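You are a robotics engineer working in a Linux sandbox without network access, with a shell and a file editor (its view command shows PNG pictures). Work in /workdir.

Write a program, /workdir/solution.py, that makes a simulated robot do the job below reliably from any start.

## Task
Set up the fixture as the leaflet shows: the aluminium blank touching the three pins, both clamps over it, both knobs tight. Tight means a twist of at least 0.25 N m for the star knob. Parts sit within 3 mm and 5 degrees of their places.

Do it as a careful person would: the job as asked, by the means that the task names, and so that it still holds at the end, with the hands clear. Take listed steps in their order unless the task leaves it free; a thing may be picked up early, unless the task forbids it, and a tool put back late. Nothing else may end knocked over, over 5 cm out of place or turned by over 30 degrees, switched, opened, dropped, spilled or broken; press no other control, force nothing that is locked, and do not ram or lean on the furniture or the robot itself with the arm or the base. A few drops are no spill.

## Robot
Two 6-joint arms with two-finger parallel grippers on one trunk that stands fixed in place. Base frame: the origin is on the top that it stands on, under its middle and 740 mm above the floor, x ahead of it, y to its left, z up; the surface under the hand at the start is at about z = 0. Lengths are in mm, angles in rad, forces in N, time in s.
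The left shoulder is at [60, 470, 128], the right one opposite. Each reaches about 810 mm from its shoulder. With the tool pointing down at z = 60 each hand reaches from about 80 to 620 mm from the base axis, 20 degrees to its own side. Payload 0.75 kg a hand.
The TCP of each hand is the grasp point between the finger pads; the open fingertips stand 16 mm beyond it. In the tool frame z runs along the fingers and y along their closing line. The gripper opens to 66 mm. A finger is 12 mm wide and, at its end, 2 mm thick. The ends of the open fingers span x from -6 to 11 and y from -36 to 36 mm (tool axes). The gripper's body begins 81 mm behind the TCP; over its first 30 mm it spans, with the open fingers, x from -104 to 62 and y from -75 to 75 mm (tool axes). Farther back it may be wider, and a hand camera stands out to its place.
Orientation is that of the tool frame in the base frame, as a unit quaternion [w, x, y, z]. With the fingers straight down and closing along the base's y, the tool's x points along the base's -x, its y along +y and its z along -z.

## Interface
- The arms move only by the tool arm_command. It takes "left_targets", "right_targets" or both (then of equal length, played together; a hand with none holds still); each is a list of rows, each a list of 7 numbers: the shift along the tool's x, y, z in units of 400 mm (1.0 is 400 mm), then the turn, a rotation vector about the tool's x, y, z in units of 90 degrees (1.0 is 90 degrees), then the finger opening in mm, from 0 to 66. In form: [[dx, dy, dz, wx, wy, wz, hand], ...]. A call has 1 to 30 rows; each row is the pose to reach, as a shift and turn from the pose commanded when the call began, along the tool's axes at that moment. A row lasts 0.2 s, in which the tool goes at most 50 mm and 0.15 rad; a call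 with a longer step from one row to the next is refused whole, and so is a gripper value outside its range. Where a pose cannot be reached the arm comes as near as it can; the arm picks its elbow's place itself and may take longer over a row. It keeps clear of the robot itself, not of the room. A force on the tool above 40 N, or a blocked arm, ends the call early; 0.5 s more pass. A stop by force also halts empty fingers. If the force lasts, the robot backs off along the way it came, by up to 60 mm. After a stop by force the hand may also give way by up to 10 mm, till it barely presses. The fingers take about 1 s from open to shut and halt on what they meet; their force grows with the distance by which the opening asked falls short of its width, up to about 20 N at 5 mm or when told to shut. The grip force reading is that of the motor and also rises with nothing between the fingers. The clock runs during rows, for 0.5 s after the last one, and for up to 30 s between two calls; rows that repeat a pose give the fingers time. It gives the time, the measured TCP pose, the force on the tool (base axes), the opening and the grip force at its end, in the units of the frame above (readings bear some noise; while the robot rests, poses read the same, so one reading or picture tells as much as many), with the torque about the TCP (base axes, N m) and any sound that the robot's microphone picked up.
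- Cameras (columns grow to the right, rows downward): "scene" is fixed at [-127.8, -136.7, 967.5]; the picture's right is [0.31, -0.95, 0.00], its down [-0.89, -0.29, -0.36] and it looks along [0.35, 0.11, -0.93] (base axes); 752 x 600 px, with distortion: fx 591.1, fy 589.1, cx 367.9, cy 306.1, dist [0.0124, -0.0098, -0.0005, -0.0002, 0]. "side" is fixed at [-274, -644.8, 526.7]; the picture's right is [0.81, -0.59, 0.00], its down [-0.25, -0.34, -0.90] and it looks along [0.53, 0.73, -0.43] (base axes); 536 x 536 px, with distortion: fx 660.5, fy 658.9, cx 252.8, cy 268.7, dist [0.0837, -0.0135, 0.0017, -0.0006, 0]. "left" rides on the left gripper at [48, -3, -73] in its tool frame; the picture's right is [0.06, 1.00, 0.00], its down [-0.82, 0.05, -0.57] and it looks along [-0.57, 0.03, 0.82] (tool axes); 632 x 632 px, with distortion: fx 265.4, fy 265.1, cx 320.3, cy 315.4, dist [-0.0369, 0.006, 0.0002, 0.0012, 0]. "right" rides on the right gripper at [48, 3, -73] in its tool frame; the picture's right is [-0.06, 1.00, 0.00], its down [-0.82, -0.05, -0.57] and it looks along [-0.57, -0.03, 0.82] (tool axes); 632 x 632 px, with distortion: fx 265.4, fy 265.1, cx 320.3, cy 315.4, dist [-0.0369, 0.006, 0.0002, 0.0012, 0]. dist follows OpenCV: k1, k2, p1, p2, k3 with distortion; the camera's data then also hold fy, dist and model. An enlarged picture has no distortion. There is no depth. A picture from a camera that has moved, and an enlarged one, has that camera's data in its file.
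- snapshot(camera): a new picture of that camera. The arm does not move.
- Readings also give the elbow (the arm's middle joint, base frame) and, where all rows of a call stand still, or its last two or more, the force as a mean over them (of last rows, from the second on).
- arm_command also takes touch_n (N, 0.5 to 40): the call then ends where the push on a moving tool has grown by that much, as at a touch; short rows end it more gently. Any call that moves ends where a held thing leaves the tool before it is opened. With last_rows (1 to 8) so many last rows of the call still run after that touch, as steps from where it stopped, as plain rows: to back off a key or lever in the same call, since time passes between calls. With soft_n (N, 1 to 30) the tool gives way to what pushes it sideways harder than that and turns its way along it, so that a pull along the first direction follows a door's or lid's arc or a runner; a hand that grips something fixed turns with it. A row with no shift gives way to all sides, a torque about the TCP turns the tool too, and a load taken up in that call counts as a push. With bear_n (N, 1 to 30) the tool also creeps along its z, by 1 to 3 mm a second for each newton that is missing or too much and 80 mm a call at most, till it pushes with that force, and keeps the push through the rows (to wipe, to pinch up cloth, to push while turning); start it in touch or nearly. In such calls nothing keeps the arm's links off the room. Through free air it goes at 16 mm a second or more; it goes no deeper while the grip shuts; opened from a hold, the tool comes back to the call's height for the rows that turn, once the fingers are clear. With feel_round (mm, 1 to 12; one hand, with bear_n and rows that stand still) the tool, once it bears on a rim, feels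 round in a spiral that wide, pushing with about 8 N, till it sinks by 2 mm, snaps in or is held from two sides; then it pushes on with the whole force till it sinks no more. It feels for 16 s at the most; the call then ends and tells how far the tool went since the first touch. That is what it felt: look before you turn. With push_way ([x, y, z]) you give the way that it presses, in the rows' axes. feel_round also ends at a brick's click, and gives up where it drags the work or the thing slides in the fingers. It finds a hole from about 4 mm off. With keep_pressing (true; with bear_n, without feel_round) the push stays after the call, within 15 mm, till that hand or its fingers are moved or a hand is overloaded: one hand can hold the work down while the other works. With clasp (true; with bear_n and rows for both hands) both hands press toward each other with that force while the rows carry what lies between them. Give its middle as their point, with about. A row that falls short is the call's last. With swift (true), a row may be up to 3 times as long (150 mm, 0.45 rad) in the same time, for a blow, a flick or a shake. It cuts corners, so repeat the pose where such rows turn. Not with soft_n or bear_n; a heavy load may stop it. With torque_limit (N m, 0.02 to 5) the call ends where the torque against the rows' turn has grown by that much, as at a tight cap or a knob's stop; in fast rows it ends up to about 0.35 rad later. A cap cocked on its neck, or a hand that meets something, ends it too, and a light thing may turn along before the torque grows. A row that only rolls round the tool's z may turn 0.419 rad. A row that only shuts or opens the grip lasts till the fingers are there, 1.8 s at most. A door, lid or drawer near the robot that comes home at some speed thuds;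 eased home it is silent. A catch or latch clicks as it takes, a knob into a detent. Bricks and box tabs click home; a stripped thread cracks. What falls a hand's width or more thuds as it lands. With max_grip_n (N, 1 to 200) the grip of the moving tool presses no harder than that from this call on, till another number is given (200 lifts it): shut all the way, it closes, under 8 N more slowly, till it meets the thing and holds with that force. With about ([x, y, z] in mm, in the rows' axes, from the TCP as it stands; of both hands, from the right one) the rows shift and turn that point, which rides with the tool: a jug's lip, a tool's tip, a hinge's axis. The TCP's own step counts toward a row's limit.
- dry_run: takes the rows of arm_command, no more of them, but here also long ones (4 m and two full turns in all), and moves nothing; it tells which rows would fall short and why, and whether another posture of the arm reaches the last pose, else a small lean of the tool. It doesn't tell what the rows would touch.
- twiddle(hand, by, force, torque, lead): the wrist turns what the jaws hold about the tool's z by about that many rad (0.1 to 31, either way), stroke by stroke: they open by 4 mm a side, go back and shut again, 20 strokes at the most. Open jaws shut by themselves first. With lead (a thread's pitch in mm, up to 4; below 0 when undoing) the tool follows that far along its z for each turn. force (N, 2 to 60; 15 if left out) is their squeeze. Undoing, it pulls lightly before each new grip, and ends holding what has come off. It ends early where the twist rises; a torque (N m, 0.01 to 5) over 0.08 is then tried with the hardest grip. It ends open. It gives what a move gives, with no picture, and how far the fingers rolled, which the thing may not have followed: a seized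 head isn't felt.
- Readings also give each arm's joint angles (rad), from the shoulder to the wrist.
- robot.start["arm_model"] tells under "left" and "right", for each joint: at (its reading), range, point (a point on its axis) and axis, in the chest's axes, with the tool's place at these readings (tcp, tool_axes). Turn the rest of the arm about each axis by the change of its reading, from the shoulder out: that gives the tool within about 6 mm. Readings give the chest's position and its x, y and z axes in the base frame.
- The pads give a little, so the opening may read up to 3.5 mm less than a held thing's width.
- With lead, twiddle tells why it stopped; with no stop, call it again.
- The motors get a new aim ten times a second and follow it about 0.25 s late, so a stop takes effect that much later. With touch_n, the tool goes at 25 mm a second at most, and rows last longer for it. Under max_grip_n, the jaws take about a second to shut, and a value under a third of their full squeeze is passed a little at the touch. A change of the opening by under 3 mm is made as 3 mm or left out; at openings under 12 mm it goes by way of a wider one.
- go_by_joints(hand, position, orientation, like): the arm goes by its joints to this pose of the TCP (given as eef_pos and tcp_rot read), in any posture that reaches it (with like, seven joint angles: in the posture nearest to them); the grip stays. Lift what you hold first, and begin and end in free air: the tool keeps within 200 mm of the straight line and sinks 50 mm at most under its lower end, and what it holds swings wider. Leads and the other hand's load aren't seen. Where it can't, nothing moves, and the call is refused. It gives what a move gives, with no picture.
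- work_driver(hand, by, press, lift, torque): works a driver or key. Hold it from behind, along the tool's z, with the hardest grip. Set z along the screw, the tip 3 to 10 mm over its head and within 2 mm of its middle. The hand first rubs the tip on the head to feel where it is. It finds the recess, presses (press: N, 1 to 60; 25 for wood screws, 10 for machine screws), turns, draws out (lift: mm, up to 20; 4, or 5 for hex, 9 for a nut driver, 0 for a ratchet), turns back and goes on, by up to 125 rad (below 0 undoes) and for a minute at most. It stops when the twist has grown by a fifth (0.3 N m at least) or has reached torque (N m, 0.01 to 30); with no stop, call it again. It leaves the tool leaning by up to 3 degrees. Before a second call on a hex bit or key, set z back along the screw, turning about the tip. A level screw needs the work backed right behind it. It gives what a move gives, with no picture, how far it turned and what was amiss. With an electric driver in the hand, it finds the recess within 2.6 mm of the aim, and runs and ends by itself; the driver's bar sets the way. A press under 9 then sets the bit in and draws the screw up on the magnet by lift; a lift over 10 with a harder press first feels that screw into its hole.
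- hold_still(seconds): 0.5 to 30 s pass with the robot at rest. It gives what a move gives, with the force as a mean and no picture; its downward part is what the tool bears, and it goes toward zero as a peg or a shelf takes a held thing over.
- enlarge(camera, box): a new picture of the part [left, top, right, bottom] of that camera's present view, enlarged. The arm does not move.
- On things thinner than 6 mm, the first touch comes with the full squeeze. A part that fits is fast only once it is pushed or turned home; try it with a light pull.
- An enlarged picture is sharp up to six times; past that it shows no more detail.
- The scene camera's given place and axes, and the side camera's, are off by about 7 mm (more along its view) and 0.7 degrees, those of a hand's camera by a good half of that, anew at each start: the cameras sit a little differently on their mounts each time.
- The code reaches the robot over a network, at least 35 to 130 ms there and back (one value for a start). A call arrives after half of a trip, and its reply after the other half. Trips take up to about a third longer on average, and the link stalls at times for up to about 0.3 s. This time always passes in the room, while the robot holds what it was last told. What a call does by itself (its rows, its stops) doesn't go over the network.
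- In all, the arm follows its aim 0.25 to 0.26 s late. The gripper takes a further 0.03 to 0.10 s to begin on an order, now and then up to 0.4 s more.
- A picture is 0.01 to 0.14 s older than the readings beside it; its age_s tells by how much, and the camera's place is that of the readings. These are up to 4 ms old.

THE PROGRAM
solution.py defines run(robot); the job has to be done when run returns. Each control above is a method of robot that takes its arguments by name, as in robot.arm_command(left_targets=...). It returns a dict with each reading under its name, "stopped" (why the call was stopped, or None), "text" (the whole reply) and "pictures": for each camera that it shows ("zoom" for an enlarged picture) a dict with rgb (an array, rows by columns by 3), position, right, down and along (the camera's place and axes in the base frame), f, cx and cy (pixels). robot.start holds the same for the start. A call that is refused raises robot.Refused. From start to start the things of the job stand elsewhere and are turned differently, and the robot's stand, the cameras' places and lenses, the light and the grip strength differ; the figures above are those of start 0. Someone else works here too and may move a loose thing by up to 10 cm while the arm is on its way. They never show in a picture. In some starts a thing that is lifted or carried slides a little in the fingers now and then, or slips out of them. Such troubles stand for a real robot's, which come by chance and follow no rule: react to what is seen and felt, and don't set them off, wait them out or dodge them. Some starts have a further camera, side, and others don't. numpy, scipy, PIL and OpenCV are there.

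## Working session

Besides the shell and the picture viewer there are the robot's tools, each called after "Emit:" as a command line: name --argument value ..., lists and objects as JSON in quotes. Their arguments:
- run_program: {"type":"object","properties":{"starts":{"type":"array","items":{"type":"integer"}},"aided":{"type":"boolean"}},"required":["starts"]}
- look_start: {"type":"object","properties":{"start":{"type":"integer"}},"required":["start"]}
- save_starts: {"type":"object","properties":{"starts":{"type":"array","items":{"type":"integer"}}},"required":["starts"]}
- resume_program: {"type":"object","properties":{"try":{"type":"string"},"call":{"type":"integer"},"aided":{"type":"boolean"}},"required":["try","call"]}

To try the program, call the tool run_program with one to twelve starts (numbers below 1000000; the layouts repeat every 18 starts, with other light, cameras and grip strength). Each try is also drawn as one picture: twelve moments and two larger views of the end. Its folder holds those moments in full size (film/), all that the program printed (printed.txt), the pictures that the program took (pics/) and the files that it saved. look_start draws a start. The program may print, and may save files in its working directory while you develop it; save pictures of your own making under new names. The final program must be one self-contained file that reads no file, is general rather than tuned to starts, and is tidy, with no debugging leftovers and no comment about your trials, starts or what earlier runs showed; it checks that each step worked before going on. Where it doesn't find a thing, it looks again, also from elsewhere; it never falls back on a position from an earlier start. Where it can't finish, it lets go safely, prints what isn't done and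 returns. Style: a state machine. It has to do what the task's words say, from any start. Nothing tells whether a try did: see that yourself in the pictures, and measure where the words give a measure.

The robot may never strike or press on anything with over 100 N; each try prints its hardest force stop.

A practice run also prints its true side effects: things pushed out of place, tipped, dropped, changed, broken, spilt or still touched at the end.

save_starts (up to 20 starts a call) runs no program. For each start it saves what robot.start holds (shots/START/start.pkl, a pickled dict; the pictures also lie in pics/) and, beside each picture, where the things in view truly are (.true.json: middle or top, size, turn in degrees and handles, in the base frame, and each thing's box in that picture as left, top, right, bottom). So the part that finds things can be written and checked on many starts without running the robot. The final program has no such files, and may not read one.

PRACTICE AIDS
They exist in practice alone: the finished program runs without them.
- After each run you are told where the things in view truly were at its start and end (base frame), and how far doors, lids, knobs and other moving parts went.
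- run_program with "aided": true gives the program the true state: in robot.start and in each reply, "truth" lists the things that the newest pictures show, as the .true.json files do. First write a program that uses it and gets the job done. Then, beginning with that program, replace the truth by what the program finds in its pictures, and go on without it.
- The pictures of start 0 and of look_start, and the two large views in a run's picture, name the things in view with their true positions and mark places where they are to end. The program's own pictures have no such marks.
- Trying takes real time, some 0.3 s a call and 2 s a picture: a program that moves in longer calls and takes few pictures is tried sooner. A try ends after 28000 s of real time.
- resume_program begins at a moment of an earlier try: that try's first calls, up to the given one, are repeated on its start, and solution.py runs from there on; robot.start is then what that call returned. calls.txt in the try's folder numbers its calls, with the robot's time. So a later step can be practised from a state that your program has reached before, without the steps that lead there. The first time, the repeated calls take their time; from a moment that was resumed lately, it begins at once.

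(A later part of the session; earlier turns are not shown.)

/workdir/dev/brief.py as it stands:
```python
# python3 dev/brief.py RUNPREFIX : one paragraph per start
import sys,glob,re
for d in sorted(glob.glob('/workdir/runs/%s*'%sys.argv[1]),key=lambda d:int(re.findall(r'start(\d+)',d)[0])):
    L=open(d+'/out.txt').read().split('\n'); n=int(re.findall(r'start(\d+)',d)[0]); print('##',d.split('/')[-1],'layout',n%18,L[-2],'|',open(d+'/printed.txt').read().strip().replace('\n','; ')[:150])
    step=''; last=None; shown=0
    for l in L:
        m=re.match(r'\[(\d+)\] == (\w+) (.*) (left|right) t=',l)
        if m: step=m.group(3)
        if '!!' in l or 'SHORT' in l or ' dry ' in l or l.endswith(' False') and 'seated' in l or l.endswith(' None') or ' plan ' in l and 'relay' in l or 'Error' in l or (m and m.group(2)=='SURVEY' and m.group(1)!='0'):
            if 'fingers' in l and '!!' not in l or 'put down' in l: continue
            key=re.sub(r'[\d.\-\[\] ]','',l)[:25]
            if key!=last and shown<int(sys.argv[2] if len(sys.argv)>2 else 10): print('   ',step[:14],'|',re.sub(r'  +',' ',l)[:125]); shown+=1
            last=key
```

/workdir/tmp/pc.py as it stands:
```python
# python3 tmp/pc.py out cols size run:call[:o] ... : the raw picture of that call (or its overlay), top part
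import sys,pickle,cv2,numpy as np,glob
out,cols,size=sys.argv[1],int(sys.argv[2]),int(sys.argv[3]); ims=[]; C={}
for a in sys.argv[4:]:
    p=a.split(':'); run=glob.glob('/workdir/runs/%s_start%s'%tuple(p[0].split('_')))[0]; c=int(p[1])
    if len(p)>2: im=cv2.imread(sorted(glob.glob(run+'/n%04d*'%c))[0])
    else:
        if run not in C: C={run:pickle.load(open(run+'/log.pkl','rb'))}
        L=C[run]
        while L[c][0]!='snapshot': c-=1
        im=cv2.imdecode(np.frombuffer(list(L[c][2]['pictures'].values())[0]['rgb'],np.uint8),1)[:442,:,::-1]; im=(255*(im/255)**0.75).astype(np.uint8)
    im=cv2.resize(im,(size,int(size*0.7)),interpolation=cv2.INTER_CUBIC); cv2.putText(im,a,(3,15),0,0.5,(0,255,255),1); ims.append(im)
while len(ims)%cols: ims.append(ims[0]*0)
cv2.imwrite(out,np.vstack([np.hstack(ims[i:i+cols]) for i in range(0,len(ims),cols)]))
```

Emit:
run_program --starts '[72,78,84,86,73,79,81,82,88,89]'

```text
start 72: the program ran to its end; ended at 985 s after 622 calls; force stops 0; side effects: none; picture: runs/025_start72/film.png
truly, at the start (base frame, mm): fixture plate middle [238.0, 61.0, 32.0], turned -34.0 degrees; locating pin middle [200.0, 271.0, 19.0], turned 104.0 degrees; locating pin middle [485.0, 237.0, 19.0], turned 165.0 degrees; locating pin middle [440.0, 218.0, 19.0], turned 159.0 degrees; aluminium blank middle [423.0, 89.0, 10.0], turned -107.0 degrees; strap clamp middle [402.0, -211.0, 7.0], turned 86.0 degrees; strap clamp middle [128.0, -132.0, 7.0], turned -67.0 degrees; star knob middle [453.0, -90.0, 11.0], turned -30.0 degrees; star knob middle [320.0, -271.0, 11.0], turned 33.0 degrees; clamp rest middle [275.0, -145.0, 14.0], turned -90.0 degrees; pin rack middle [248.0, 260.0, 9.0], turned -90.0 degrees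; fixture leaflet middle [608.0, 18.0, 133.0], turned -90.0 degrees; brass thumb nut middle [328.0, 480.0, 8.0], turned -90.0 degrees; flanged bush middle [248.0, 480.0, 11.0], turned -90.0 degrees
truly, at the end (base frame, mm): fixture plate middle [238.0, 61.0, 32.0], turned -34.0 degrees; locating pin middle [184.0, 115.0, 22.0], turned -67.0 degrees; locating pin middle [276.0, 90.0, 22.0], turned -138.0 degrees; locating pin middle [226.0, 124.0, 22.0], turned 168.0 degrees; aluminium blank middle [233.0, 78.0, 26.0], turned 146.0 degrees; strap clamp middle [300.0, 38.0, 32.0], turned 57.0 degrees; strap clamp middle [206.0, 41.0, 32.0], turned -34.0 degrees; star knob middle [309.0, 32.0, 59.0], turned -107.0 degrees; star knob middle [200.0, 32.0, 59.0], turned 27.0 degrees; flanged bush middle [248.0, 480.0, 11.0], turned -90.0 degrees; brass thumb nut middle [328.0, 480.0, 8.0], turned -90.0 degrees; steel roller middle [268.0, 597.0, 20.0], turned -90.0 degrees; steel roller middle [228.0, 597.0, 20.0], turned -90.0 degrees; steel roller middle [268.0, 633.0, 20.0], turned -90.0 degrees; brass thumb nut middle [338.0, 610.0, 8.0], turned -90.0 degrees; roller board middle [248.0, 615.0, 8.0], turned -90.0 degrees

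start 78: the program ran to its end; ended at 959 s after 633 calls; force stops 0; side effects: none; picture: runs/025_start78/film.png
truly, at the start (base frame, mm): fixture plate middle [288.0, 50.0, 32.0], turned -90.0 degrees; locating pin middle [306.0, 363.0, 19.0], turned -41.0 degrees; locating pin middle [127.0, 125.0, 19.0], turned 119.0 degrees; locating pin middle [134.0, -57.0, 19.0], turned 60.0 degrees; aluminium blank middle [468.0, 321.0, 10.0], turned -8.0 degrees; strap clamp middle [415.0, 10.0, 7.0], turned 123.0 degrees; strap clamp middle [418.0, -195.0, 7.0], turned -3.0 degrees; star knob middle [334.0, 198.0, 11.0], turned 177.0 degrees; star knob middle [423.0, -106.0, 11.0], turned 5.0 degrees; clamp rest middle [275.0, -145.0, 14.0], turned -90.0 degrees; pin rack middle [248.0, 260.0, 9.0], turned -90.0 degrees; fixture leaflet middle [598.0, 20.0, 133.0], turned -90.0 degrees; brass thumb nut middle [328.0, 480.0, 8.0], turned -90.0 degrees; flanged bush middle [248.0, 480.0, 11.0], turned -90.0 degrees
truly, at the end (base frame, mm): fixture plate middle [288.0, 50.0, 32.0], turned -90.0 degrees; locating pin middle [333.0, 35.0, 22.0], turned 4.0 degrees; locating pin middle [303.0, 125.0, 22.0], turned -146.0 degrees; locating pin middle [333.0, 95.0, 22.0], turned -124.0 degrees; aluminium blank middle [299.0, 63.0, 26.0], turned 90.0 degrees; strap clamp middle [302.0, -14.0, 32.0], turned 0.0 degrees; strap clamp middle [254.0, 66.0, 32.0], turned -89.0 degrees; star knob middle [243.0, 65.0, 59.0], turned 73.0 degrees; star knob middle [303.0, -25.0, 59.0], turned 149.0 degrees; flanged bush middle [248.0, 480.0, 11.0], turned -90.0 degrees; brass thumb nut middle [328.0, 480.0, 8.0], turned -90.0 degrees; steel roller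 middle [268.0, 561.0, 20.0], turned -90.0 degrees; brass thumb nut middle [338.0, 545.0, 8.0], turned -90.0 degrees; steel roller middle [228.0, 597.0, 20.0], turned -90.0 degrees; brass thumb nut middle [338.0, 610.0, 8.0], turned -90.0 degrees; steel roller middle [228.0, 633.0, 20.0], turned -90.0 degrees

start 84: the program ran to its end; ended at 942 s after 639 calls; force stops 0; side effects: none; picture: runs/025_start84/film.png
truly, at the start (base frame, mm): fixture plate middle [269.0, -33.0, 32.0], turned 89.0 degrees; locating pin middle [123.0, -120.0, 19.0], turned 107.0 degrees; locating pin middle [428.0, 154.0, 19.0], turned -131.0 degrees; locating pin middle [435.0, -185.0, 19.0], turned -8.0 degrees; aluminium blank middle [351.0, 246.0, 10.0], turned -103.0 degrees; strap clamp middle [249.0, -365.0, 7.0], turned -64.0 degrees; strap clamp middle [389.0, -363.0, 7.0], turned -169.0 degrees; star knob middle [177.0, -251.0, 11.0], turned -176.0 degrees; star knob middle [406.0, -98.0, 11.0], turned 122.0 degrees; clamp rest middle [275.0, -245.0, 14.0], turned -90.0 degrees; pin rack middle [248.0, 160.0, 9.0], turned -90.0 degrees; fixture leaflet middle [600.0, -80.0, 133.0], turned -94.0 degrees; brass thumb nut middle [328.0, 380.0, 8.0], turned -90.0 degrees; flanged bush middle [248.0, 380.0, 11.0], turned -90.0 degrees; brass thumb nut middle [338.0, 445.0, 8.0], turned -90.0 degrees; steel roller middle [268.0, 461.0, 20.0], turned -90.0 degrees
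truly, at the end (base frame, mm): fixture plate middle [269.0, -33.0, 32.0], turned 89.0 degrees; locating pin middle [253.0, -108.0, 22.0], turned -59.0 degrees; locating pin middle [223.0, -77.0, 22.0], turned -125.0 degrees; locating pin middle [224.0, -17.0, 22.0], turned 52.0 degrees; aluminium blank middle [257.0, -46.0, 26.0], turned -91.0 degrees; strap clamp middle [255.0, 31.0, 32.0], turned 179.0 degrees; strap clamp middle [302.0, -49.0, 32.0], turned 89.0 degrees; star knob middle [314.0, -49.0, 59.0], turned -16.0 degrees; star knob middle [255.0, 42.0, 59.0], turned 44.0 degrees; flanged bush middle [248.0, 380.0, 11.0], turned -90.0 degrees; brass thumb nut middle [328.0, 380.0, 8.0], turned -90.0 degrees; clamp rest middle [275.0, -245.0, 14.0], turned -90.0 degrees; pin rack middle [248.0, 160.0, 9.0], turned -90.0 degrees

start 86: the program ran to its end; ended at 1173 s after 755 calls; force stops 0; side effects: none; picture: runs/025_start86/film.png
truly, at the start (base frame, mm): fixture plate middle [207.0, -54.0, 32.0], turned 79.0 degrees; locating pin middle [185.0, 179.0, 19.0], turned -155.0 degrees; locating pin middle [76.0, -49.0, 19.0], turned -167.0 degrees; locating pin middle [466.0, 49.0, 19.0], turned -106.0 degrees; aluminium blank middle [104.0, 235.0, 10.0], turned 92.0 degrees; strap clamp middle [330.0, -350.0, 7.0], turned 170.0 degrees; strap clamp middle [416.0, -437.0, 7.0], turned -171.0 degrees; star knob middle [394.0, 16.0, 11.0], turned -18.0 degrees; star knob middle [466.0, -281.0, 11.0], turned 93.0 degrees; pin rack middle [248.0, 160.0, 9.0], turned -90.0 degrees; fixture leaflet middle [590.0, -4.0, 133.0], turned -91.0 degrees; clamp rest middle [363.0, -263.0, 14.0], turned -99.0 degrees; brass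 thumb nut middle [328.0, 380.0, 8.0], turned -90.0 degrees
truly, at the end (base frame, mm): fixture plate middle [207.0, -54.0, 32.0], turned 79.0 degrees; locating pin middle [178.0, -125.0, 22.0], turned 112.0 degrees; locating pin middle [154.0, -90.0, 22.0], turned 28.0 degrees; locating pin middle [165.0, -31.0, 22.0], turned -86.0 degrees; aluminium blank middle [194.0, -64.0, 26.0], turned 79.0 degrees; strap clamp middle [204.0, 11.0, 32.0], turned 169.0 degrees; strap clamp middle [238.0, -75.0, 32.0], turned 79.0 degrees; star knob middle [248.0, -77.0, 59.0], turned -142.0 degrees; star knob middle [206.0, 22.0, 59.0], turned 137.0 degrees; steel roller middle [268.0, 461.0, 20.0], turned -90.0 degrees; steel roller middle [268.0, 497.0, 20.0], turned -90.0 degrees; steel roller middle [228.0, 461.0, 20.0], turned -90.0 degrees; steel roller middle [228.0, 497.0, 20.0], turned -90.0 degrees; steel roller middle [268.0, 533.0, 20.0], turned -90.0 degrees; steel roller middle [228.0, 533.0, 20.0], turned -90.0 degrees; steel roller middle [268.0, 569.0, 20.0], turned -90.0 degrees

start 73: the program ran to its end; ended at 972 s after 616 calls; force stops 0; side effects: none; picture: runs/025_start73/film.png
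truly, at the start (base frame, mm): fixture plate middle [238.0, 50.0, 32.0], turned -90.0 degrees; locating pin middle [121.0, 142.0, 19.0], turned -77.0 degrees; locating pin middle [383.0, 184.0, 19.0], turned 31.0 degrees; locating pin middle [254.0, 272.0, 19.0], turned 102.0 degrees; aluminium blank middle [358.0, 336.0, 10.0], turned 129.0 degrees; strap clamp middle [361.0, -160.0, 7.0], turned 88.0 degrees; strap clamp middle [84.0, 44.0, 7.0], turned 134.0 degrees; star knob middle [414.0, -56.0, 11.0], turned -101.0 degrees; star knob middle [328.0, -104.0, 11.0], turned 167.0 degrees; clamp rest middle [225.0, -145.0, 14.0], turned -90.0 degrees; pin rack middle [198.0, 260.0, 9.0], turned -90.0 degrees; fixture leaflet middle [561.0, 124.0, 133.0], turned -86.0 degrees; brass thumb nut middle [278.0, 480.0, 8.0], turned -90.0 degrees; flanged bush middle [198.0, 480.0, 11.0], turned -90.0 degrees; brass thumb nut middle [288.0, 545.0, 8.0], turned -90.0 degrees; steel roller middle [218.0, 561.0, 20.0], turned -90.0 degrees
truly, at the end (base frame, mm): fixture plate middle [238.0, 50.0, 32.0], turned -90.0 degrees; locating pin middle [253.0, 125.0, 22.0], turned 21.0 degrees; locating pin middle [283.0, 35.0, 22.0], turned 61.0 degrees; locating pin middle [283.0, 95.0, 22.0], turned 128.0 degrees; aluminium blank middle [249.0, 63.0, 26.0], turned -90.0 degrees; strap clamp middle [204.0, 66.0, 32.0], turned -90.0 degrees; strap clamp middle [254.0, -14.0, 32.0], turned 0.0 degrees; star knob middle [253.0, -25.0, 59.0], turned 17.0 degrees; star knob middle [193.0, 65.0, 59.0], turned 135.0 degrees; brass thumb nut middle [278.0, 480.0, 8.0], turned -90.0 degrees; flanged bush middle [198.0, 480.0, 11.0], turned -90.0 degrees; brass thumb nut middle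 [288.0, 545.0, 8.0], turned -90.0 degrees; steel roller middle [218.0, 561.0, 20.0], turned -90.0 degrees; steel roller middle [178.0, 561.0, 20.0], turned -90.0 degrees; steel roller middle [218.0, 597.0, 20.0], turned -90.0 degrees; brass thumb nut middle [288.0, 610.0, 8.0], turned -90.0 degrees

start 79: the program ran to its end; ended at 1022 s after 715 calls; force stops 0; side effects: none; picture: runs/025_start79/film.png
truly, at the start (base frame, mm): fixture plate middle [363.0, 76.0, 32.0], turned 170.0 degrees; locating pin middle [190.0, 315.0, 19.0], turned -108.0 degrees; locating pin middle [433.0, 224.0, 19.0], turned -82.0 degrees; locating pin middle [421.0, 274.0, 19.0], turned 108.0 degrees; aluminium blank middle [338.0, 290.0, 10.0], turned -63.0 degrees; strap clamp middle [135.0, 129.0, 7.0], turned 174.0 degrees; strap clamp middle [346.0, -176.0, 12.0], turned -89.0 degrees; star knob middle [323.0, -211.0, 11.0], turned -179.0 degrees; star knob middle [369.0, -267.0, 11.0], turned -158.0 degrees; clamp rest middle [362.0, -109.0, 14.0], turned -75.0 degrees; pin rack middle [248.0, 260.0, 9.0], turned -90.0 degrees; fixture leaflet middle [623.0, -2.0, 133.0], turned -92.0 degrees; brass thumb nut middle [328.0, 480.0, 8.0], turned -90.0 degrees; flanged bush middle [248.0, 480.0, 11.0], turned -90.0 degrees
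truly, at the end (base frame, mm): fixture plate middle [363.0, 76.0, 32.0], turned 170.0 degrees; locating pin middle [434.0, 48.0, 22.0], turned -109.0 degrees; locating pin middle [340.0, 34.0, 22.0], turned -134.0 degrees; locating pin middle [399.0, 23.0, 22.0], turned 0.0 degrees; aluminium blank middle [374.0, 62.0, 26.0], turned -10.0 degrees; strap clamp middle [385.0, 107.0, 32.0], turned 170.0 degrees; strap clamp middle [297.0, 74.0, 32.0], turned -101.0 degrees; star knob middle [286.0, 75.0, 66.0], turned 170.0 degrees; star knob middle [386.0, 118.0, 59.0], turned -3.0 degrees; flanged bush middle [248.0, 480.0, 11.0], turned -90.0 degrees; brass thumb nut middle [328.0, 480.0, 8.0], turned -90.0 degrees; steel roller middle [268.0, 561.0, 20.0], turned -90.0 degrees; steel roller middle [228.0, 561.0, 20.0], turned -90.0 degrees; brass thumb nut middle [338.0, 545.0, 8.0], turned -90.0 degrees; steel roller middle [268.0, 597.0, 20.0], turned -90.0 degrees; steel roller middle [228.0, 597.0, 20.0], turned -90.0 degrees
Not done: knob tight on B6 (there is no room to turn the knob)

start 81: the program ran to its end; ended at 901 s after 579 calls; force stops 0; side effects: none; picture: runs/025_start81/film.png
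truly, at the start (base frame, mm): fixture plate middle [193.0, 29.0, 32.0], turned 12.0 degrees; locating pin middle [146.0, 157.0, 19.0], turned -146.0 degrees; locating pin middle [202.0, 347.0, 19.0], turned 149.0 degrees; locating pin middle [344.0, -89.0, 19.0], turned 160.0 degrees; aluminium blank middle [355.0, 206.0, 10.0], turned 93.0 degrees; strap clamp middle [391.0, -289.0, 7.0], turned 4.0 degrees; strap clamp middle [268.0, -315.0, 7.0], turned -130.0 degrees; star knob middle [139.0, -224.0, 11.0], turned 111.0 degrees; star knob middle [307.0, -213.0, 11.0], turned -174.0 degrees; pin rack middle [198.0, 210.0, 9.0], turned -90.0 degrees; fixture leaflet middle [561.0, 90.0, 133.0], turned -94.0 degrees; brass thumb nut middle [278.0, 430.0, 8.0], turned -90.0 degrees; clamp rest middle [225.0, -195.0, 14.0], turned -90.0 degrees; flanged bush middle [198.0, 430.0, 11.0], turned -90.0 degrees; brass thumb nut middle [288.0, 495.0, 8.0], turned -90.0 degrees
truly, at the end (base frame, mm): fixture plate middle [193.0, 29.0, 32.0], turned 12.0 degrees; locating pin middle [116.0, 28.0, 22.0], turned 1.0 degrees; locating pin middle [140.0, 64.0, 22.0], turned 0.0 degrees; locating pin middle [198.0, 76.0, 22.0], turned -112.0 degrees; aluminium blank middle [177.0, 37.0, 26.0], turned 12.0 degrees; strap clamp middle [252.0, 56.0, 32.0], turned 102.0 degrees; strap clamp middle [185.0, -7.0, 32.0], turned 12.0 degrees; star knob middle [263.0, 59.0, 59.0], turned -147.0 degrees; star knob middle [188.0, -18.0, 59.0], turned 119.0 degrees; steel roller middle [218.0, 511.0, 20.0], turned -90.0 degrees; brass thumb nut middle [288.0, 495.0, 8.0], turned -90.0 degrees; brass thumb nut middle [278.0, 430.0, 8.0], turned -90.0 degrees; steel roller middle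 [218.0, 547.0, 20.0], turned -90.0 degrees; steel roller middle [178.0, 511.0, 20.0], turned -90.0 degrees; flanged bush middle [198.0, 430.0, 11.0], turned -90.0 degrees; brass thumb nut middle [288.0, 560.0, 8.0], turned -90.0 degrees

start 82: the program ran to its end; ended at 958 s after 627 calls; force stops 0; side effects: none; picture: runs/025_start82/film.png
truly, at the start (base frame, mm): fixture plate middle [351.0, -47.0, 32.0], turned 109.0 degrees; locating pin middle [213.0, -75.0, 19.0], turned 23.0 degrees; locating pin middle [183.0, 20.0, 19.0], turned 68.0 degrees; locating pin middle [329.0, 205.0, 19.0], turned 4.0 degrees; aluminium blank middle [404.0, 213.0, 10.0], turned 101.0 degrees; strap clamp middle [148.0, -237.0, 7.0], turned 117.0 degrees; strap clamp middle [427.0, -238.0, 7.0], turned 177.0 degrees; star knob middle [181.0, -327.0, 11.0], turned 52.0 degrees; star knob middle [147.0, -114.0, 11.0], turned -84.0 degrees; pin rack middle [248.0, 160.0, 9.0], turned -90.0 degrees; clamp rest middle [275.0, -245.0, 14.0], turned -90.0 degrees; fixture leaflet middle [583.0, -147.0, 133.0], turned -90.0 degrees; brass thumb nut middle [328.0, 380.0, 8.0], turned -90.0 degrees; flanged bush middle [248.0, 380.0, 11.0], turned -90.0 degrees; steel roller middle [228.0, 461.0, 20.0], turned -90.0 degrees
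truly, at the end (base frame, mm): fixture plate middle [351.0, -47.0, 32.0], turned 109.0 degrees; locating pin middle [323.0, -104.0, 22.0], turned -78.0 degrees; locating pin middle [361.0, -123.0, 22.0], turned -8.0 degrees; locating pin middle [303.0, -47.0, 22.0], turned -140.0 degrees; aluminium blank middle [345.0, -63.0, 26.0], turned 109.0 degrees; strap clamp middle [316.0, 8.0, 32.0], turned -161.0 degrees; strap clamp middle [388.0, -50.0, 32.0], turned 109.0 degrees; star knob middle [398.0, -47.0, 59.0], turned -69.0 degrees; star knob middle [313.0, 19.0, 59.0], turned -170.0 degrees; steel roller middle [268.0, 461.0, 20.0], turned -90.0 degrees; steel roller middle [268.0, 497.0, 20.0], turned -90.0 degrees; steel roller middle [228.0, 461.0, 20.0], turned -90.0 degrees; steel roller middle [228.0, 497.0, 20.0], turned -90.0 degrees; steel roller middle [268.0, 533.0, 20.0], turned -90.0 degrees; steel roller middle [228.0, 533.0, 20.0], turned -90.0 degrees; steel roller middle [268.0, 569.0, 20.0], turned -90.0 degrees

start 88: the program ran to its end; ended at 911 s after 601 calls; force stops 0; side effects: none; picture: runs/025_start88/film.png
truly, at the start (base frame, mm): fixture plate middle [288.0, 100.0, 32.0], turned -90.0 degrees; locating pin middle [494.0, 396.0, 19.0], turned -98.0 degrees; locating pin middle [217.0, 426.0, 19.0], turned 108.0 degrees; locating pin middle [120.0, 137.0, 19.0], turned 12.0 degrees; aluminium blank middle [380.0, 337.0, 10.0], turned -177.0 degrees; strap clamp middle [426.0, 157.0, 7.0], turned -166.0 degrees; strap clamp middle [322.0, -100.0, 15.0], turned -48.0 degrees; star knob middle [402.0, 5.0, 11.0], turned -174.0 degrees; star knob middle [130.0, -7.0, 11.0], turned -159.0 degrees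; clamp rest middle [332.0, -121.0, 14.0], turned -112.0 degrees; fixture leaflet middle [569.0, 30.0, 133.0], turned -89.0 degrees; brass thumb nut middle [328.0, 530.0, 8.0], turned -90.0 degrees; flanged bush middle [248.0, 530.0, 11.0], turned -90.0 degrees; steel roller middle [268.0, 611.0, 20.0], turned -90.0 degrees; brass thumb nut middle [338.0, 595.0, 8.0], turned -90.0 degrees; pin rack middle [248.0, 310.0, 9.0], turned -90.0 degrees
truly, at the end (base frame, mm): fixture plate middle [288.0, 100.0, 32.0], turned -90.0 degrees; locating pin middle [333.0, 145.0, 22.0], turned -34.0 degrees; locating pin middle [303.0, 175.0, 22.0], turned 14.0 degrees; locating pin middle [333.0, 85.0, 22.0], turned 15.0 degrees; aluminium blank middle [299.0, 113.0, 26.0], turned -90.0 degrees; strap clamp middle [254.0, 116.0, 32.0], turned -90.0 degrees; strap clamp middle [303.0, 35.0, 32.0], turned 0.0 degrees; star knob middle [243.0, 115.0, 59.0], turned -159.0 degrees; star knob middle [303.0, 25.0, 59.0], turned 61.0 degrees; flanged bush middle [248.0, 530.0, 11.0], turned -90.0 degrees; brass thumb nut middle [328.0, 530.0, 8.0], turned -90.0 degrees; steel roller middle [268.0, 611.0, 20.0], turned -90.0 degrees; steel roller middle [228.0, 611.0, 20.0], turned -90.0 degrees; brass thumb nut middle [338.0, 595.0, 8.0], turned -90.0 degrees; steel roller middle [268.0, 647.0, 20.0], turned -90.0 degrees; steel roller middle [228.0, 647.0, 20.0], turned -90.0 degrees

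start 89: the program ran to its end; ended at 886 s after 571 calls; force stops 0; side effects: none; picture: runs/025_start89/film.png
truly, at the start (base frame, mm): fixture plate middle [288.0, -50.0, 32.0], turned -90.0 degrees; locating pin middle [162.0, 184.0, 19.0], turned -141.0 degrees; locating pin middle [116.0, -58.0, 19.0], turned 74.0 degrees; locating pin middle [451.0, -89.0, 19.0], turned -87.0 degrees; aluminium blank middle [367.0, 172.0, 10.0], turned 118.0 degrees; strap clamp middle [146.0, -130.0, 7.0], turned 107.0 degrees; strap clamp middle [400.0, -295.0, 7.0], turned 82.0 degrees; star knob middle [361.0, -200.0, 11.0], turned -55.0 degrees; star knob middle [58.0, -281.0, 11.0], turned -156.0 degrees; pin rack middle [248.0, 160.0, 9.0], turned -90.0 degrees; clamp rest middle [275.0, -245.0, 14.0], turned -90.0 degrees; fixture leaflet middle [601.0, 42.0, 133.0], turned -90.0 degrees; brass thumb nut middle [328.0, 380.0, 8.0], turned -90.0 degrees; flanged bush middle [248.0, 380.0, 11.0], turned -90.0 degrees
truly, at the end (base frame, mm): fixture plate middle [288.0, -50.0, 32.0], turned -90.0 degrees; locating pin middle [303.0, 25.0, 22.0], turned -19.0 degrees; locating pin middle [333.0, -65.0, 22.0], turned 55.0 degrees; locating pin middle [333.0, -5.0, 22.0], turned 139.0 degrees; aluminium blank middle [299.0, -37.0, 26.0], turned 90.0 degrees; strap clamp middle [303.0, -113.0, 32.0], turned -1.0 degrees; strap clamp middle [254.0, -34.0, 32.0], turned -90.0 degrees; star knob middle [243.0, -35.0, 59.0], turned -12.0 degrees; star knob middle [303.0, -125.0, 59.0], turned -8.0 degrees; steel roller middle [268.0, 461.0, 20.0], turned -90.0 degrees; steel roller middle [268.0, 497.0, 20.0], turned -90.0 degrees;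 steel roller middle [228.0, 461.0, 20.0], turned -90.0 degrees; steel roller middle [228.0, 497.0, 20.0], turned -90.0 degrees; steel roller middle [268.0, 533.0, 20.0], turned -90.0 degrees; steel roller middle [228.0, 533.0, 20.0], turned -90.0 degrees; brass thumb nut middle [338.0, 445.0, 8.0], turned -90.0 degrees
```

```bash
cd /workdir; python3 dev/brief.py 025 14 | grep -v 'dry ' | cut -c1-190; tail -n 120 runs/025_start79/out.txt | head -n 50 | cut -c1-200
```

```text
## 025_start72 layout 0 [622] cpu 51 | 
    clamp on D3 | [234] plan right relay w 24 o 46 c 4 tilt 3 at [ 106.2 -146.3 34.6] q [ 1.4 0.1 2.1 0.1 1. -2.2] effort 2.2
    knob tight on  | [379] !! Trouble the part is not where it was
## 025_start73 layout 1 [616] cpu 47 | 
    clamp on B6 | [295] plan left relay w 24 o 46 c 0 tilt 11 at [90.3 48.4 27. ] q [ 1.4 0.3 1.9 -0.3 0.9 -2. ] effort 10.3
    knob tight on  | [382] !! Trouble the part is not where it was
## 025_start78 layout 6 [633] cpu 46 | 
    knob tight on  | [497] !! load unseen [ 2.1 0. -1.6 -0.4 1.9 3.3] vs plan [ 1.8 0.1 -1.8 -0.5 0.4 3.3] w 36.0
    knob tight on  | [497] !! Trouble the part is not seen in the fingers
## 025_start79 layout 7 [715] cpu 56 | Not done: knob tight on B6 (there is no room to turn the knob)
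    blank against  | [209] !! Stopped stopped in row 5 (left hand): the held thing left the tool; the commanded pose is now the measured one
    clamp on B6 | [307] plan right relay w 12 o 21 c 0 tilt 44 at [ 350.6 -183.8 22.3] q [ 0.6 0.8 1.3 0.3 1.7 -2.6] effort 25.2
    knob tight on  | [482] plan right relay w 38 o 60 c 0 tilt 0 at [ 370.1 -265.6 26.5] q [ 0.6 0.2 2. -0.1 0.9 0.8] effort 0.0
    knob tight on  | [671] !! Trouble there is no room to turn the knob
## 025_start81 layout 9 [579] cpu 42 | 
## 025_start82 layout 10 [627] cpu 44 | 
    knob tight on  | [500] !! Trouble the part is not where it was
## 025_start84 layout 12 [639] cpu 45 | 
    blank against  | [213] plan left relay w 52 o 66.0 c 0 tilt 30 at [322.4 203. 25.1] q [ 0.5 0.2 2.1 -0.7 0.8 1.8] effort 3.5
     | [635] seated pin in B1 0.00 share 0.03 [0. 0. 0. 0. 0. 0.] z 0.0 None
## 025_start86 layout 14 [755] cpu 56 | 
    blank against  | [198] plan left relay w 52 o 66.0 c 4 tilt 0 at [108. 203.6 23.4] q [ 1.4 -0. 2.4 0. 0.8 0.2] effort 0.1
    blank against  | [261] !! Stopped stopped in row 7 (left hand): the held thing left the tool; the commanded pose is now the measured one
    clamp on D3 | [356] plan right relay w 24 o 46 c 4 tilt 3 at [ 406.3 -416.1 34.2] q [ 0.1 0.2 2. 0.1 0.9 -1.7] effort 0.3
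     | [751] seated pin in B1 0.00 share 0.00 [-0.2 0. 0. 0. 0. 0. ] z 0.0 None
## 025_start88 layout 16 [601] cpu 48 | 
    clamp on D3 | [228] plan left relay w 24 o 46 c 4 tilt 11 at [424.9 170.9 35.5] q [ 0.6 0.4 1.7 -0.2 1. 0.8] effort 0.8
## 025_start89 layout 17 [571] cpu 39 | 
[612]  settle 2 [ 0.7 -0.5 -0.6]
[614] STOPPED stopped in row 6 (left hand): the torque grew by the amount asked; the commanded pose is now the measured one
[616]  plate 0.90 241 [-0.3 -0.  -0.5 -0.2 -0.3 -0.2]
[617]  settle 1 [-0.1  0.5 -0.5]
[619]  roll 0.07 -> -0.74 twist 0.47 w 32.2 [-6.1  4.2  2.1]
[620]  roll 0.07 -> -0.68 twist 0.65 w 32.3 [-6.7  4.9  0.4]
[622] == VERIFY knob tight on D3 left t=912
[623]  plate 0.90 316 [-0.2  0.1 -0.6 -0.   0.   0. ]
[623]  seated knob tight on D3 0.15 share 0.01 [-0.1  0.  -0.9 -0.   0.   4.5] z 31.1 True
[623] == NEXT knob tight on D3 left t=912
[623] == LOCATE knob tight on B6 left t=912
[628]  parts knob [('upright', 320, -208, 16, 0.94, 0.0)]
[628] == GRASP knob tight on B6 right t=921
[629]  plan right direct w 38 o 60 c 0 tilt 15 at [ 319.4 -207.    27. ] q [ 0.7  0.2  2.1  0.2  0.7 -1.1] effort 0.4
[632]  parts knob [('upright', 320, -209, 17, 0.92, 0.0)]
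[633]  settle 1 [-0.1 -0.4 -0.2]
[644]  press 11 [-0.1 -0.1 -0.6] strain 0.0 F [0.6 0.7 2.3]
[644]  settle 0 [-0.1 -0.1  0.4]
[647]  load 0.85 [-1.  -0.3  0.1  0.3 -0.6 -0.2] vs plan [-1.4 -0.3 -0.9  0.3 -0.4 -0.2] w 36.5
[647] == SEAT knob tight on B6 right t=946
[648]  route [[317, -209, 44], [284, -171, 44], [251, -134, 43], [217, -96, 43], [209, -62, 43], [226, -31, 43], [242, 0, 59], [258, 31, 81], [275, 62, 107], [283, 78, 106]]
[651]  load 0.79 [ 0.1 -0.1  0.1  0.1  0.2 -0. ] vs plan [-1.3 -0.3 -0.8  0.4 -0.2 -0.3] w 36.5
[651]  plate 0.80 246 [ 0.5  0.5 -0.6 -0.1 -0.6  0. ]
[654]  settle 3 [-0.9 -0.4 -1. ]
[655]  load 0.84 [ 0.2 -0.  -0.2  0.2  0.2  0.1] vs plan [-1.2 -0.3 -1.   0.6  0.  -0.1] w 36.5
[655]  plate 0.80 204 [ 0.5  0.7  0.1  0.4 -0.3  0.1]
[662]  settle 7 [ 0.3 -0.2 -0.8]
[665]  press 3 [-0.3 -0.6 -2.8] strain 0.0 F [ -4.8 -11.6  -0.8]
[667]  press 2 [ 0.2 -0.9  3.7] strain 7.0 F [-1.2 -4.8  8.8]
[670] == VERIFY knob tight on B6 right t=979
[671]  plate 0.88 341 [-0.   0.2 -0.4 -0.  -0.3  0.1]
[671]  seated knob tight on B6 0.54 share 0.01 [ 0.5  0.1  6.5 -0.1  0.   0. ] z 38.5 True
[671] == TIGHTEN knob tight on B6 right t=979
[671] !! Trouble there is no room to turn the knob
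[671] == RECOVER knob tight on B6 right t=979
[673] == VERIFY knob tight on B6 right t=982
[674]  plate 0.89 361 [ 0.  -0.1 -0.3  0.1 -0.2  0.1]
[674]  seated knob tight on B6 0.58 share 0.01 [  0.3  -0.   -0.4   0.1   0.1 -19.8] z 38.6 True
[674] == TIGHTEN knob tight on B6 right t=982
[674] !! Trouble there is no room to turn the knob
[674] == RECOVER knob tight on B6 right t=982
[676] == VERIFY knob tight on B6 right t=984
[677]  plate 0.88 361 [ 0.  -0.1 -0.3 -0.  -0.2  0. ]
[677]  seated knob tight on B6 0.55 share 0.01 [ 0.2 -0.1  0.2 -0.  -0.1 -2. ] z 39.2 True
[677] == TIGHTEN knob tight on B6 right t=984
[677] !! Trouble there is no room to turn the knob
[677] == RECOVER knob tight on B6 right t=984
[679] == VERIFY knob tight on B6 right t=987
[680]  plate 0.88 362 [ 0.  -0.1 -0.2 -0.  -0.2  0. ]
[680]  seated knob tight on B6 0.58 share 0.01 [ 0.4  0.1  6.5  0.  -0.2  1. ] z 38.5 True
```

```bash
cd /workdir && awk -F'[][]' '$2>=485 && $2<=545' runs/025_start78/out.txt | cut -c1-170; for a in 72:379 73:382 82:500; do s=${a%:*}; c=${a#*:}; awk -F'[][]' -v c=$c '$2>=c-9 && $2<=c+8' runs/025_start$s/out.txt | grep -E 'parts|==' | cut -c1-150; echo; done; grep -h ' load' runs/025*/out.txt | grep -E 'w 3[5-9]' | awk '{print $3}' | sort | uniq -c | awk '{printf "%s:%s ",$2,$1}'; python3 tmp/pc.py tmp/a.png 3 520 025_78:493:o 025_78:497:o 025_78:497
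```

```text
[490]  press 11 [-0.3 -0.  -0.7] strain 0.0 F [ 2.7  3.8 -1.4]
[490]  settle 0 [-0.3 -0.   0.3]
[493]  load 0.89 [-0.3  0.1 -0.2 -0.1 -1.3  0. ] vs plan [-0.4  0.1 -0.2 -0.1 -1.5  0. ] w 36.6
[493] == SEAT knob tight on B6 right t=743
[494]  route [[417, -104, 43], [409, -99, 43], [400, -93, 43], [392, -87, 43], [383, -82, 43], [375, -76, 52], [366, -71, 59], [357, -65, 63], [349, -60, 77], [340, -54, 
[497]  !! load unseen [ 2.1  0.  -1.6 -0.4  1.9  3.3] vs plan [ 1.8  0.1 -1.8 -0.5  0.4  3.3] w 36.0
[497] !! Trouble the part is not seen in the fingers
[497] == RECOVER knob tight on B6 right t=751
[498] == RELAY knob tight on B6 right t=753
[499]  put down (array([ 370., -120.,    0.]), array([0., 0., 1.]))
[499]  route [[304, -30, 137], [312, -40, 121], [320, -51, 107], [329, -61, 91], [337, -71, 83], [345, -82, 71], [353, -92, 55], [361, -102, 43], [370, -113, 43], [374, -
[501]  load 0.59 [-0.2  0.6  0.7 -1.6 -0.4  8.3] vs plan [-0.6  0.6  0.5 -1.7 -1.9  8.4] w 36.0
[503]  settle 2 [0.  0.3 0.4]
[507]  press 4 [0.3 0.9 7.8] strain 4.9 F [ 1.8  1.9 12. ]
[510] == LOCATE knob tight on B6 right t=771
[514]  parts knob [('upright', 370, -120, 16, 0.92, 0.0)]
[514] == GRASP knob tight on B6 right t=775
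[515]  plan right direct w 38 o 60 c 0 tilt 0 at [ 373.8 -117.9   25.8] q [ 0.9  0.5  1.5 -0.   1.1  0.3] effort 0.1
[518]  parts knob [('upright', 370, -120, 16, 0.93, 0.0)]
[519]  settle 1 [ 0.2 -0.5 -0.9]
[530]  press 11 [ 0.1 -0.2 -0.7] strain 0.0 F [2.1 1.1 2.8]
[530]  settle 0 [ 0.1 -0.2  0.3]
[533]  load 0.88 [-0.6 -0.   0.3 -0.  -0.9 -0.1] vs plan [-0.6 -0.  -0.2 -0.  -0.7 -0.1] w 36.6
[533] == SEAT knob tight on B6 right t=799
[534]  route [[372, -120, 43], [363, -109, 45], [354, -97, 62], [345, -86, 71], [337, -74, 82], [328, -63, 91], [319, -51, 107], [310, -40, 107], [302, -28, 107]]
[536]  load 0.68 [ 0.   0.1 -0.2 -0.4 -0.4 -0.1] vs plan [-0.6  0.1 -0.4 -0.4 -1.1 -0.2] w 36.6
[536]  plate 0.77 401 [ 0.2  0.5  0.2 -0.2  0.5  0. ]
[538]  settle 2 [-0.3  0.4 -0.4]
[539]  load 0.63 [-0.2  0.1  0.3 -0.3 -0.3 -0.2] vs plan [-0.8  0.2 -0.1 -0.7 -1.4 -0.3] w 36.6
[539]  plate 0.75 414 [-1.3  0.   1.1  0.6 -0.9  0.3]
[544]  settle 5 [-0.5 -0.6 -0.4]
[370] == NEXT clamp on B6 right t=569
[370] == LOCATE knob tight on D3 right t=569
[370]  parts knob []
[370]  parts knob [('upright', 456, -92, 16, 0.95, 0.0)]
[370]  parts knob []
[370]  parts knob [('on two lobes', 404, 72, 19, 0.42, 0.0)]
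[370]  parts knob [('upright', 322, -274, 16, 0.98, 0.0), ('upright', 454, -94, 16, 0.95, 0.0), ('on two lobes', 157, -424, 19, 0.57, 0.0)]
[370]  parts knob [('upright', 454, -94, 16, 0.95, 0.0), ('back', 319, -276, 8, 0.84, 0.0)]
[370]  parts knob [('upright', 321, -274, 16, 0.92, 0.0), ('upright', 454, -93, 16, 0.88, 0.0)]
[370]  parts knob [('upright', 318, -275, 16, 0.93, 0.0)]
[374]  parts knob [('upright', 320, -275, 15, 0.9, 0.0)]
[374] == GRASP knob tight on D3 right t=581
[379]  parts knob []
[379] == RECOVER knob tight on D3 right t=592
[381] == NEXT knob tight on D3 right t=595
[381] == LOCATE knob tight on D3 right t=595
[385]  parts knob [('upright', 374, -273, 15, 0.88, 0.0)]
[385] == GRASP knob tight on D3 right t=598

[373] == NEXT clamp on B6 left t=564
[373] == LOCATE knob tight on D3 left t=564
[373]  parts knob [('upright', 330, -104, 16, 0.98, 0.0), ('upright', 415, -57, 16, 0.96, 0.0), ('on one lobe', 156, 421, 19, 0.57, 0.0), ('on one lob
[373]  parts knob [('upright', 416, -59, 16, 0.96, 0.0)]
[373]  parts knob []
[373]  parts knob []
[373]  parts knob [('upright', 330, -103, 16, 0.97, 0.0)]
[373]  parts knob [('upright', 415, -56, 16, 0.94, 0.0), ('upright', 330, -104, 16, 0.93, 0.0), ('side', 499, -95, 18, 0.57, 0.0)]
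[373]  parts knob []
[373]  parts knob [('upright', 329, -104, 16, 0.87, 0.0)]
[378]  parts knob [('upright', 416, -56, 16, 0.96, 0.0), ('upright', 331, -104, 16, 0.89, 0.0)]
[378] == GRASP knob tight on D3 right t=581
[382]  parts knob []
[382] == RECOVER knob tight on D3 right t=588
[384] == NEXT knob tight on D3 right t=591
[384] == LOCATE knob tight on D3 right t=591
[388]  parts knob [('upright', 416, -56, 15, 0.97, 0.0), ('upright', 379, -142, 15, 0.93, 0.0), ('on two lobes', 471, -37, 17, 0.48, 0.0)]
[388] == GRASP knob tight on D3 right t=594

[491] == VERIFY knob tight on D3 right t=747
[492] == NEXT knob tight on D3 right t=747
[492] == LOCATE knob tight on B6 right t=747
[496]  parts knob [('upright', 152, -113, 15, 0.88, 0.0)]
[496] == GRASP knob tight on B6 right t=753
[500]  parts knob []
[500] == RECOVER knob tight on B6 right t=759
[502] == NEXT knob tight on B6 right t=762
[502] == LOCATE knob tight on B6 right t=762
[506]  parts knob [('upright', 173, -65, 15, 0.93, 0.0)]
[506] == GRASP knob tight on B6 right t=765

0.41:1 0.43:2 0.44:1 0.46:1 0.50:1 0.52:1 0.53:1 0.55:1 0.59:3 0.60:1 0.63:2 0.64:2 0.66:2 0.68:2 0.70:1 0.72:1 0.73:1 0.74:1 0.75:1 0.76:2 0.79:3 0.81:2 0.82:2 0.83:1 0.84:1 0.85:5 0.86:1 0.87:3 0.88:4 0.89:4 0.90:1 0.91:2 0.93:2 0.94:1 0.95:1 0.96:2 0.97:1 load:1 
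```

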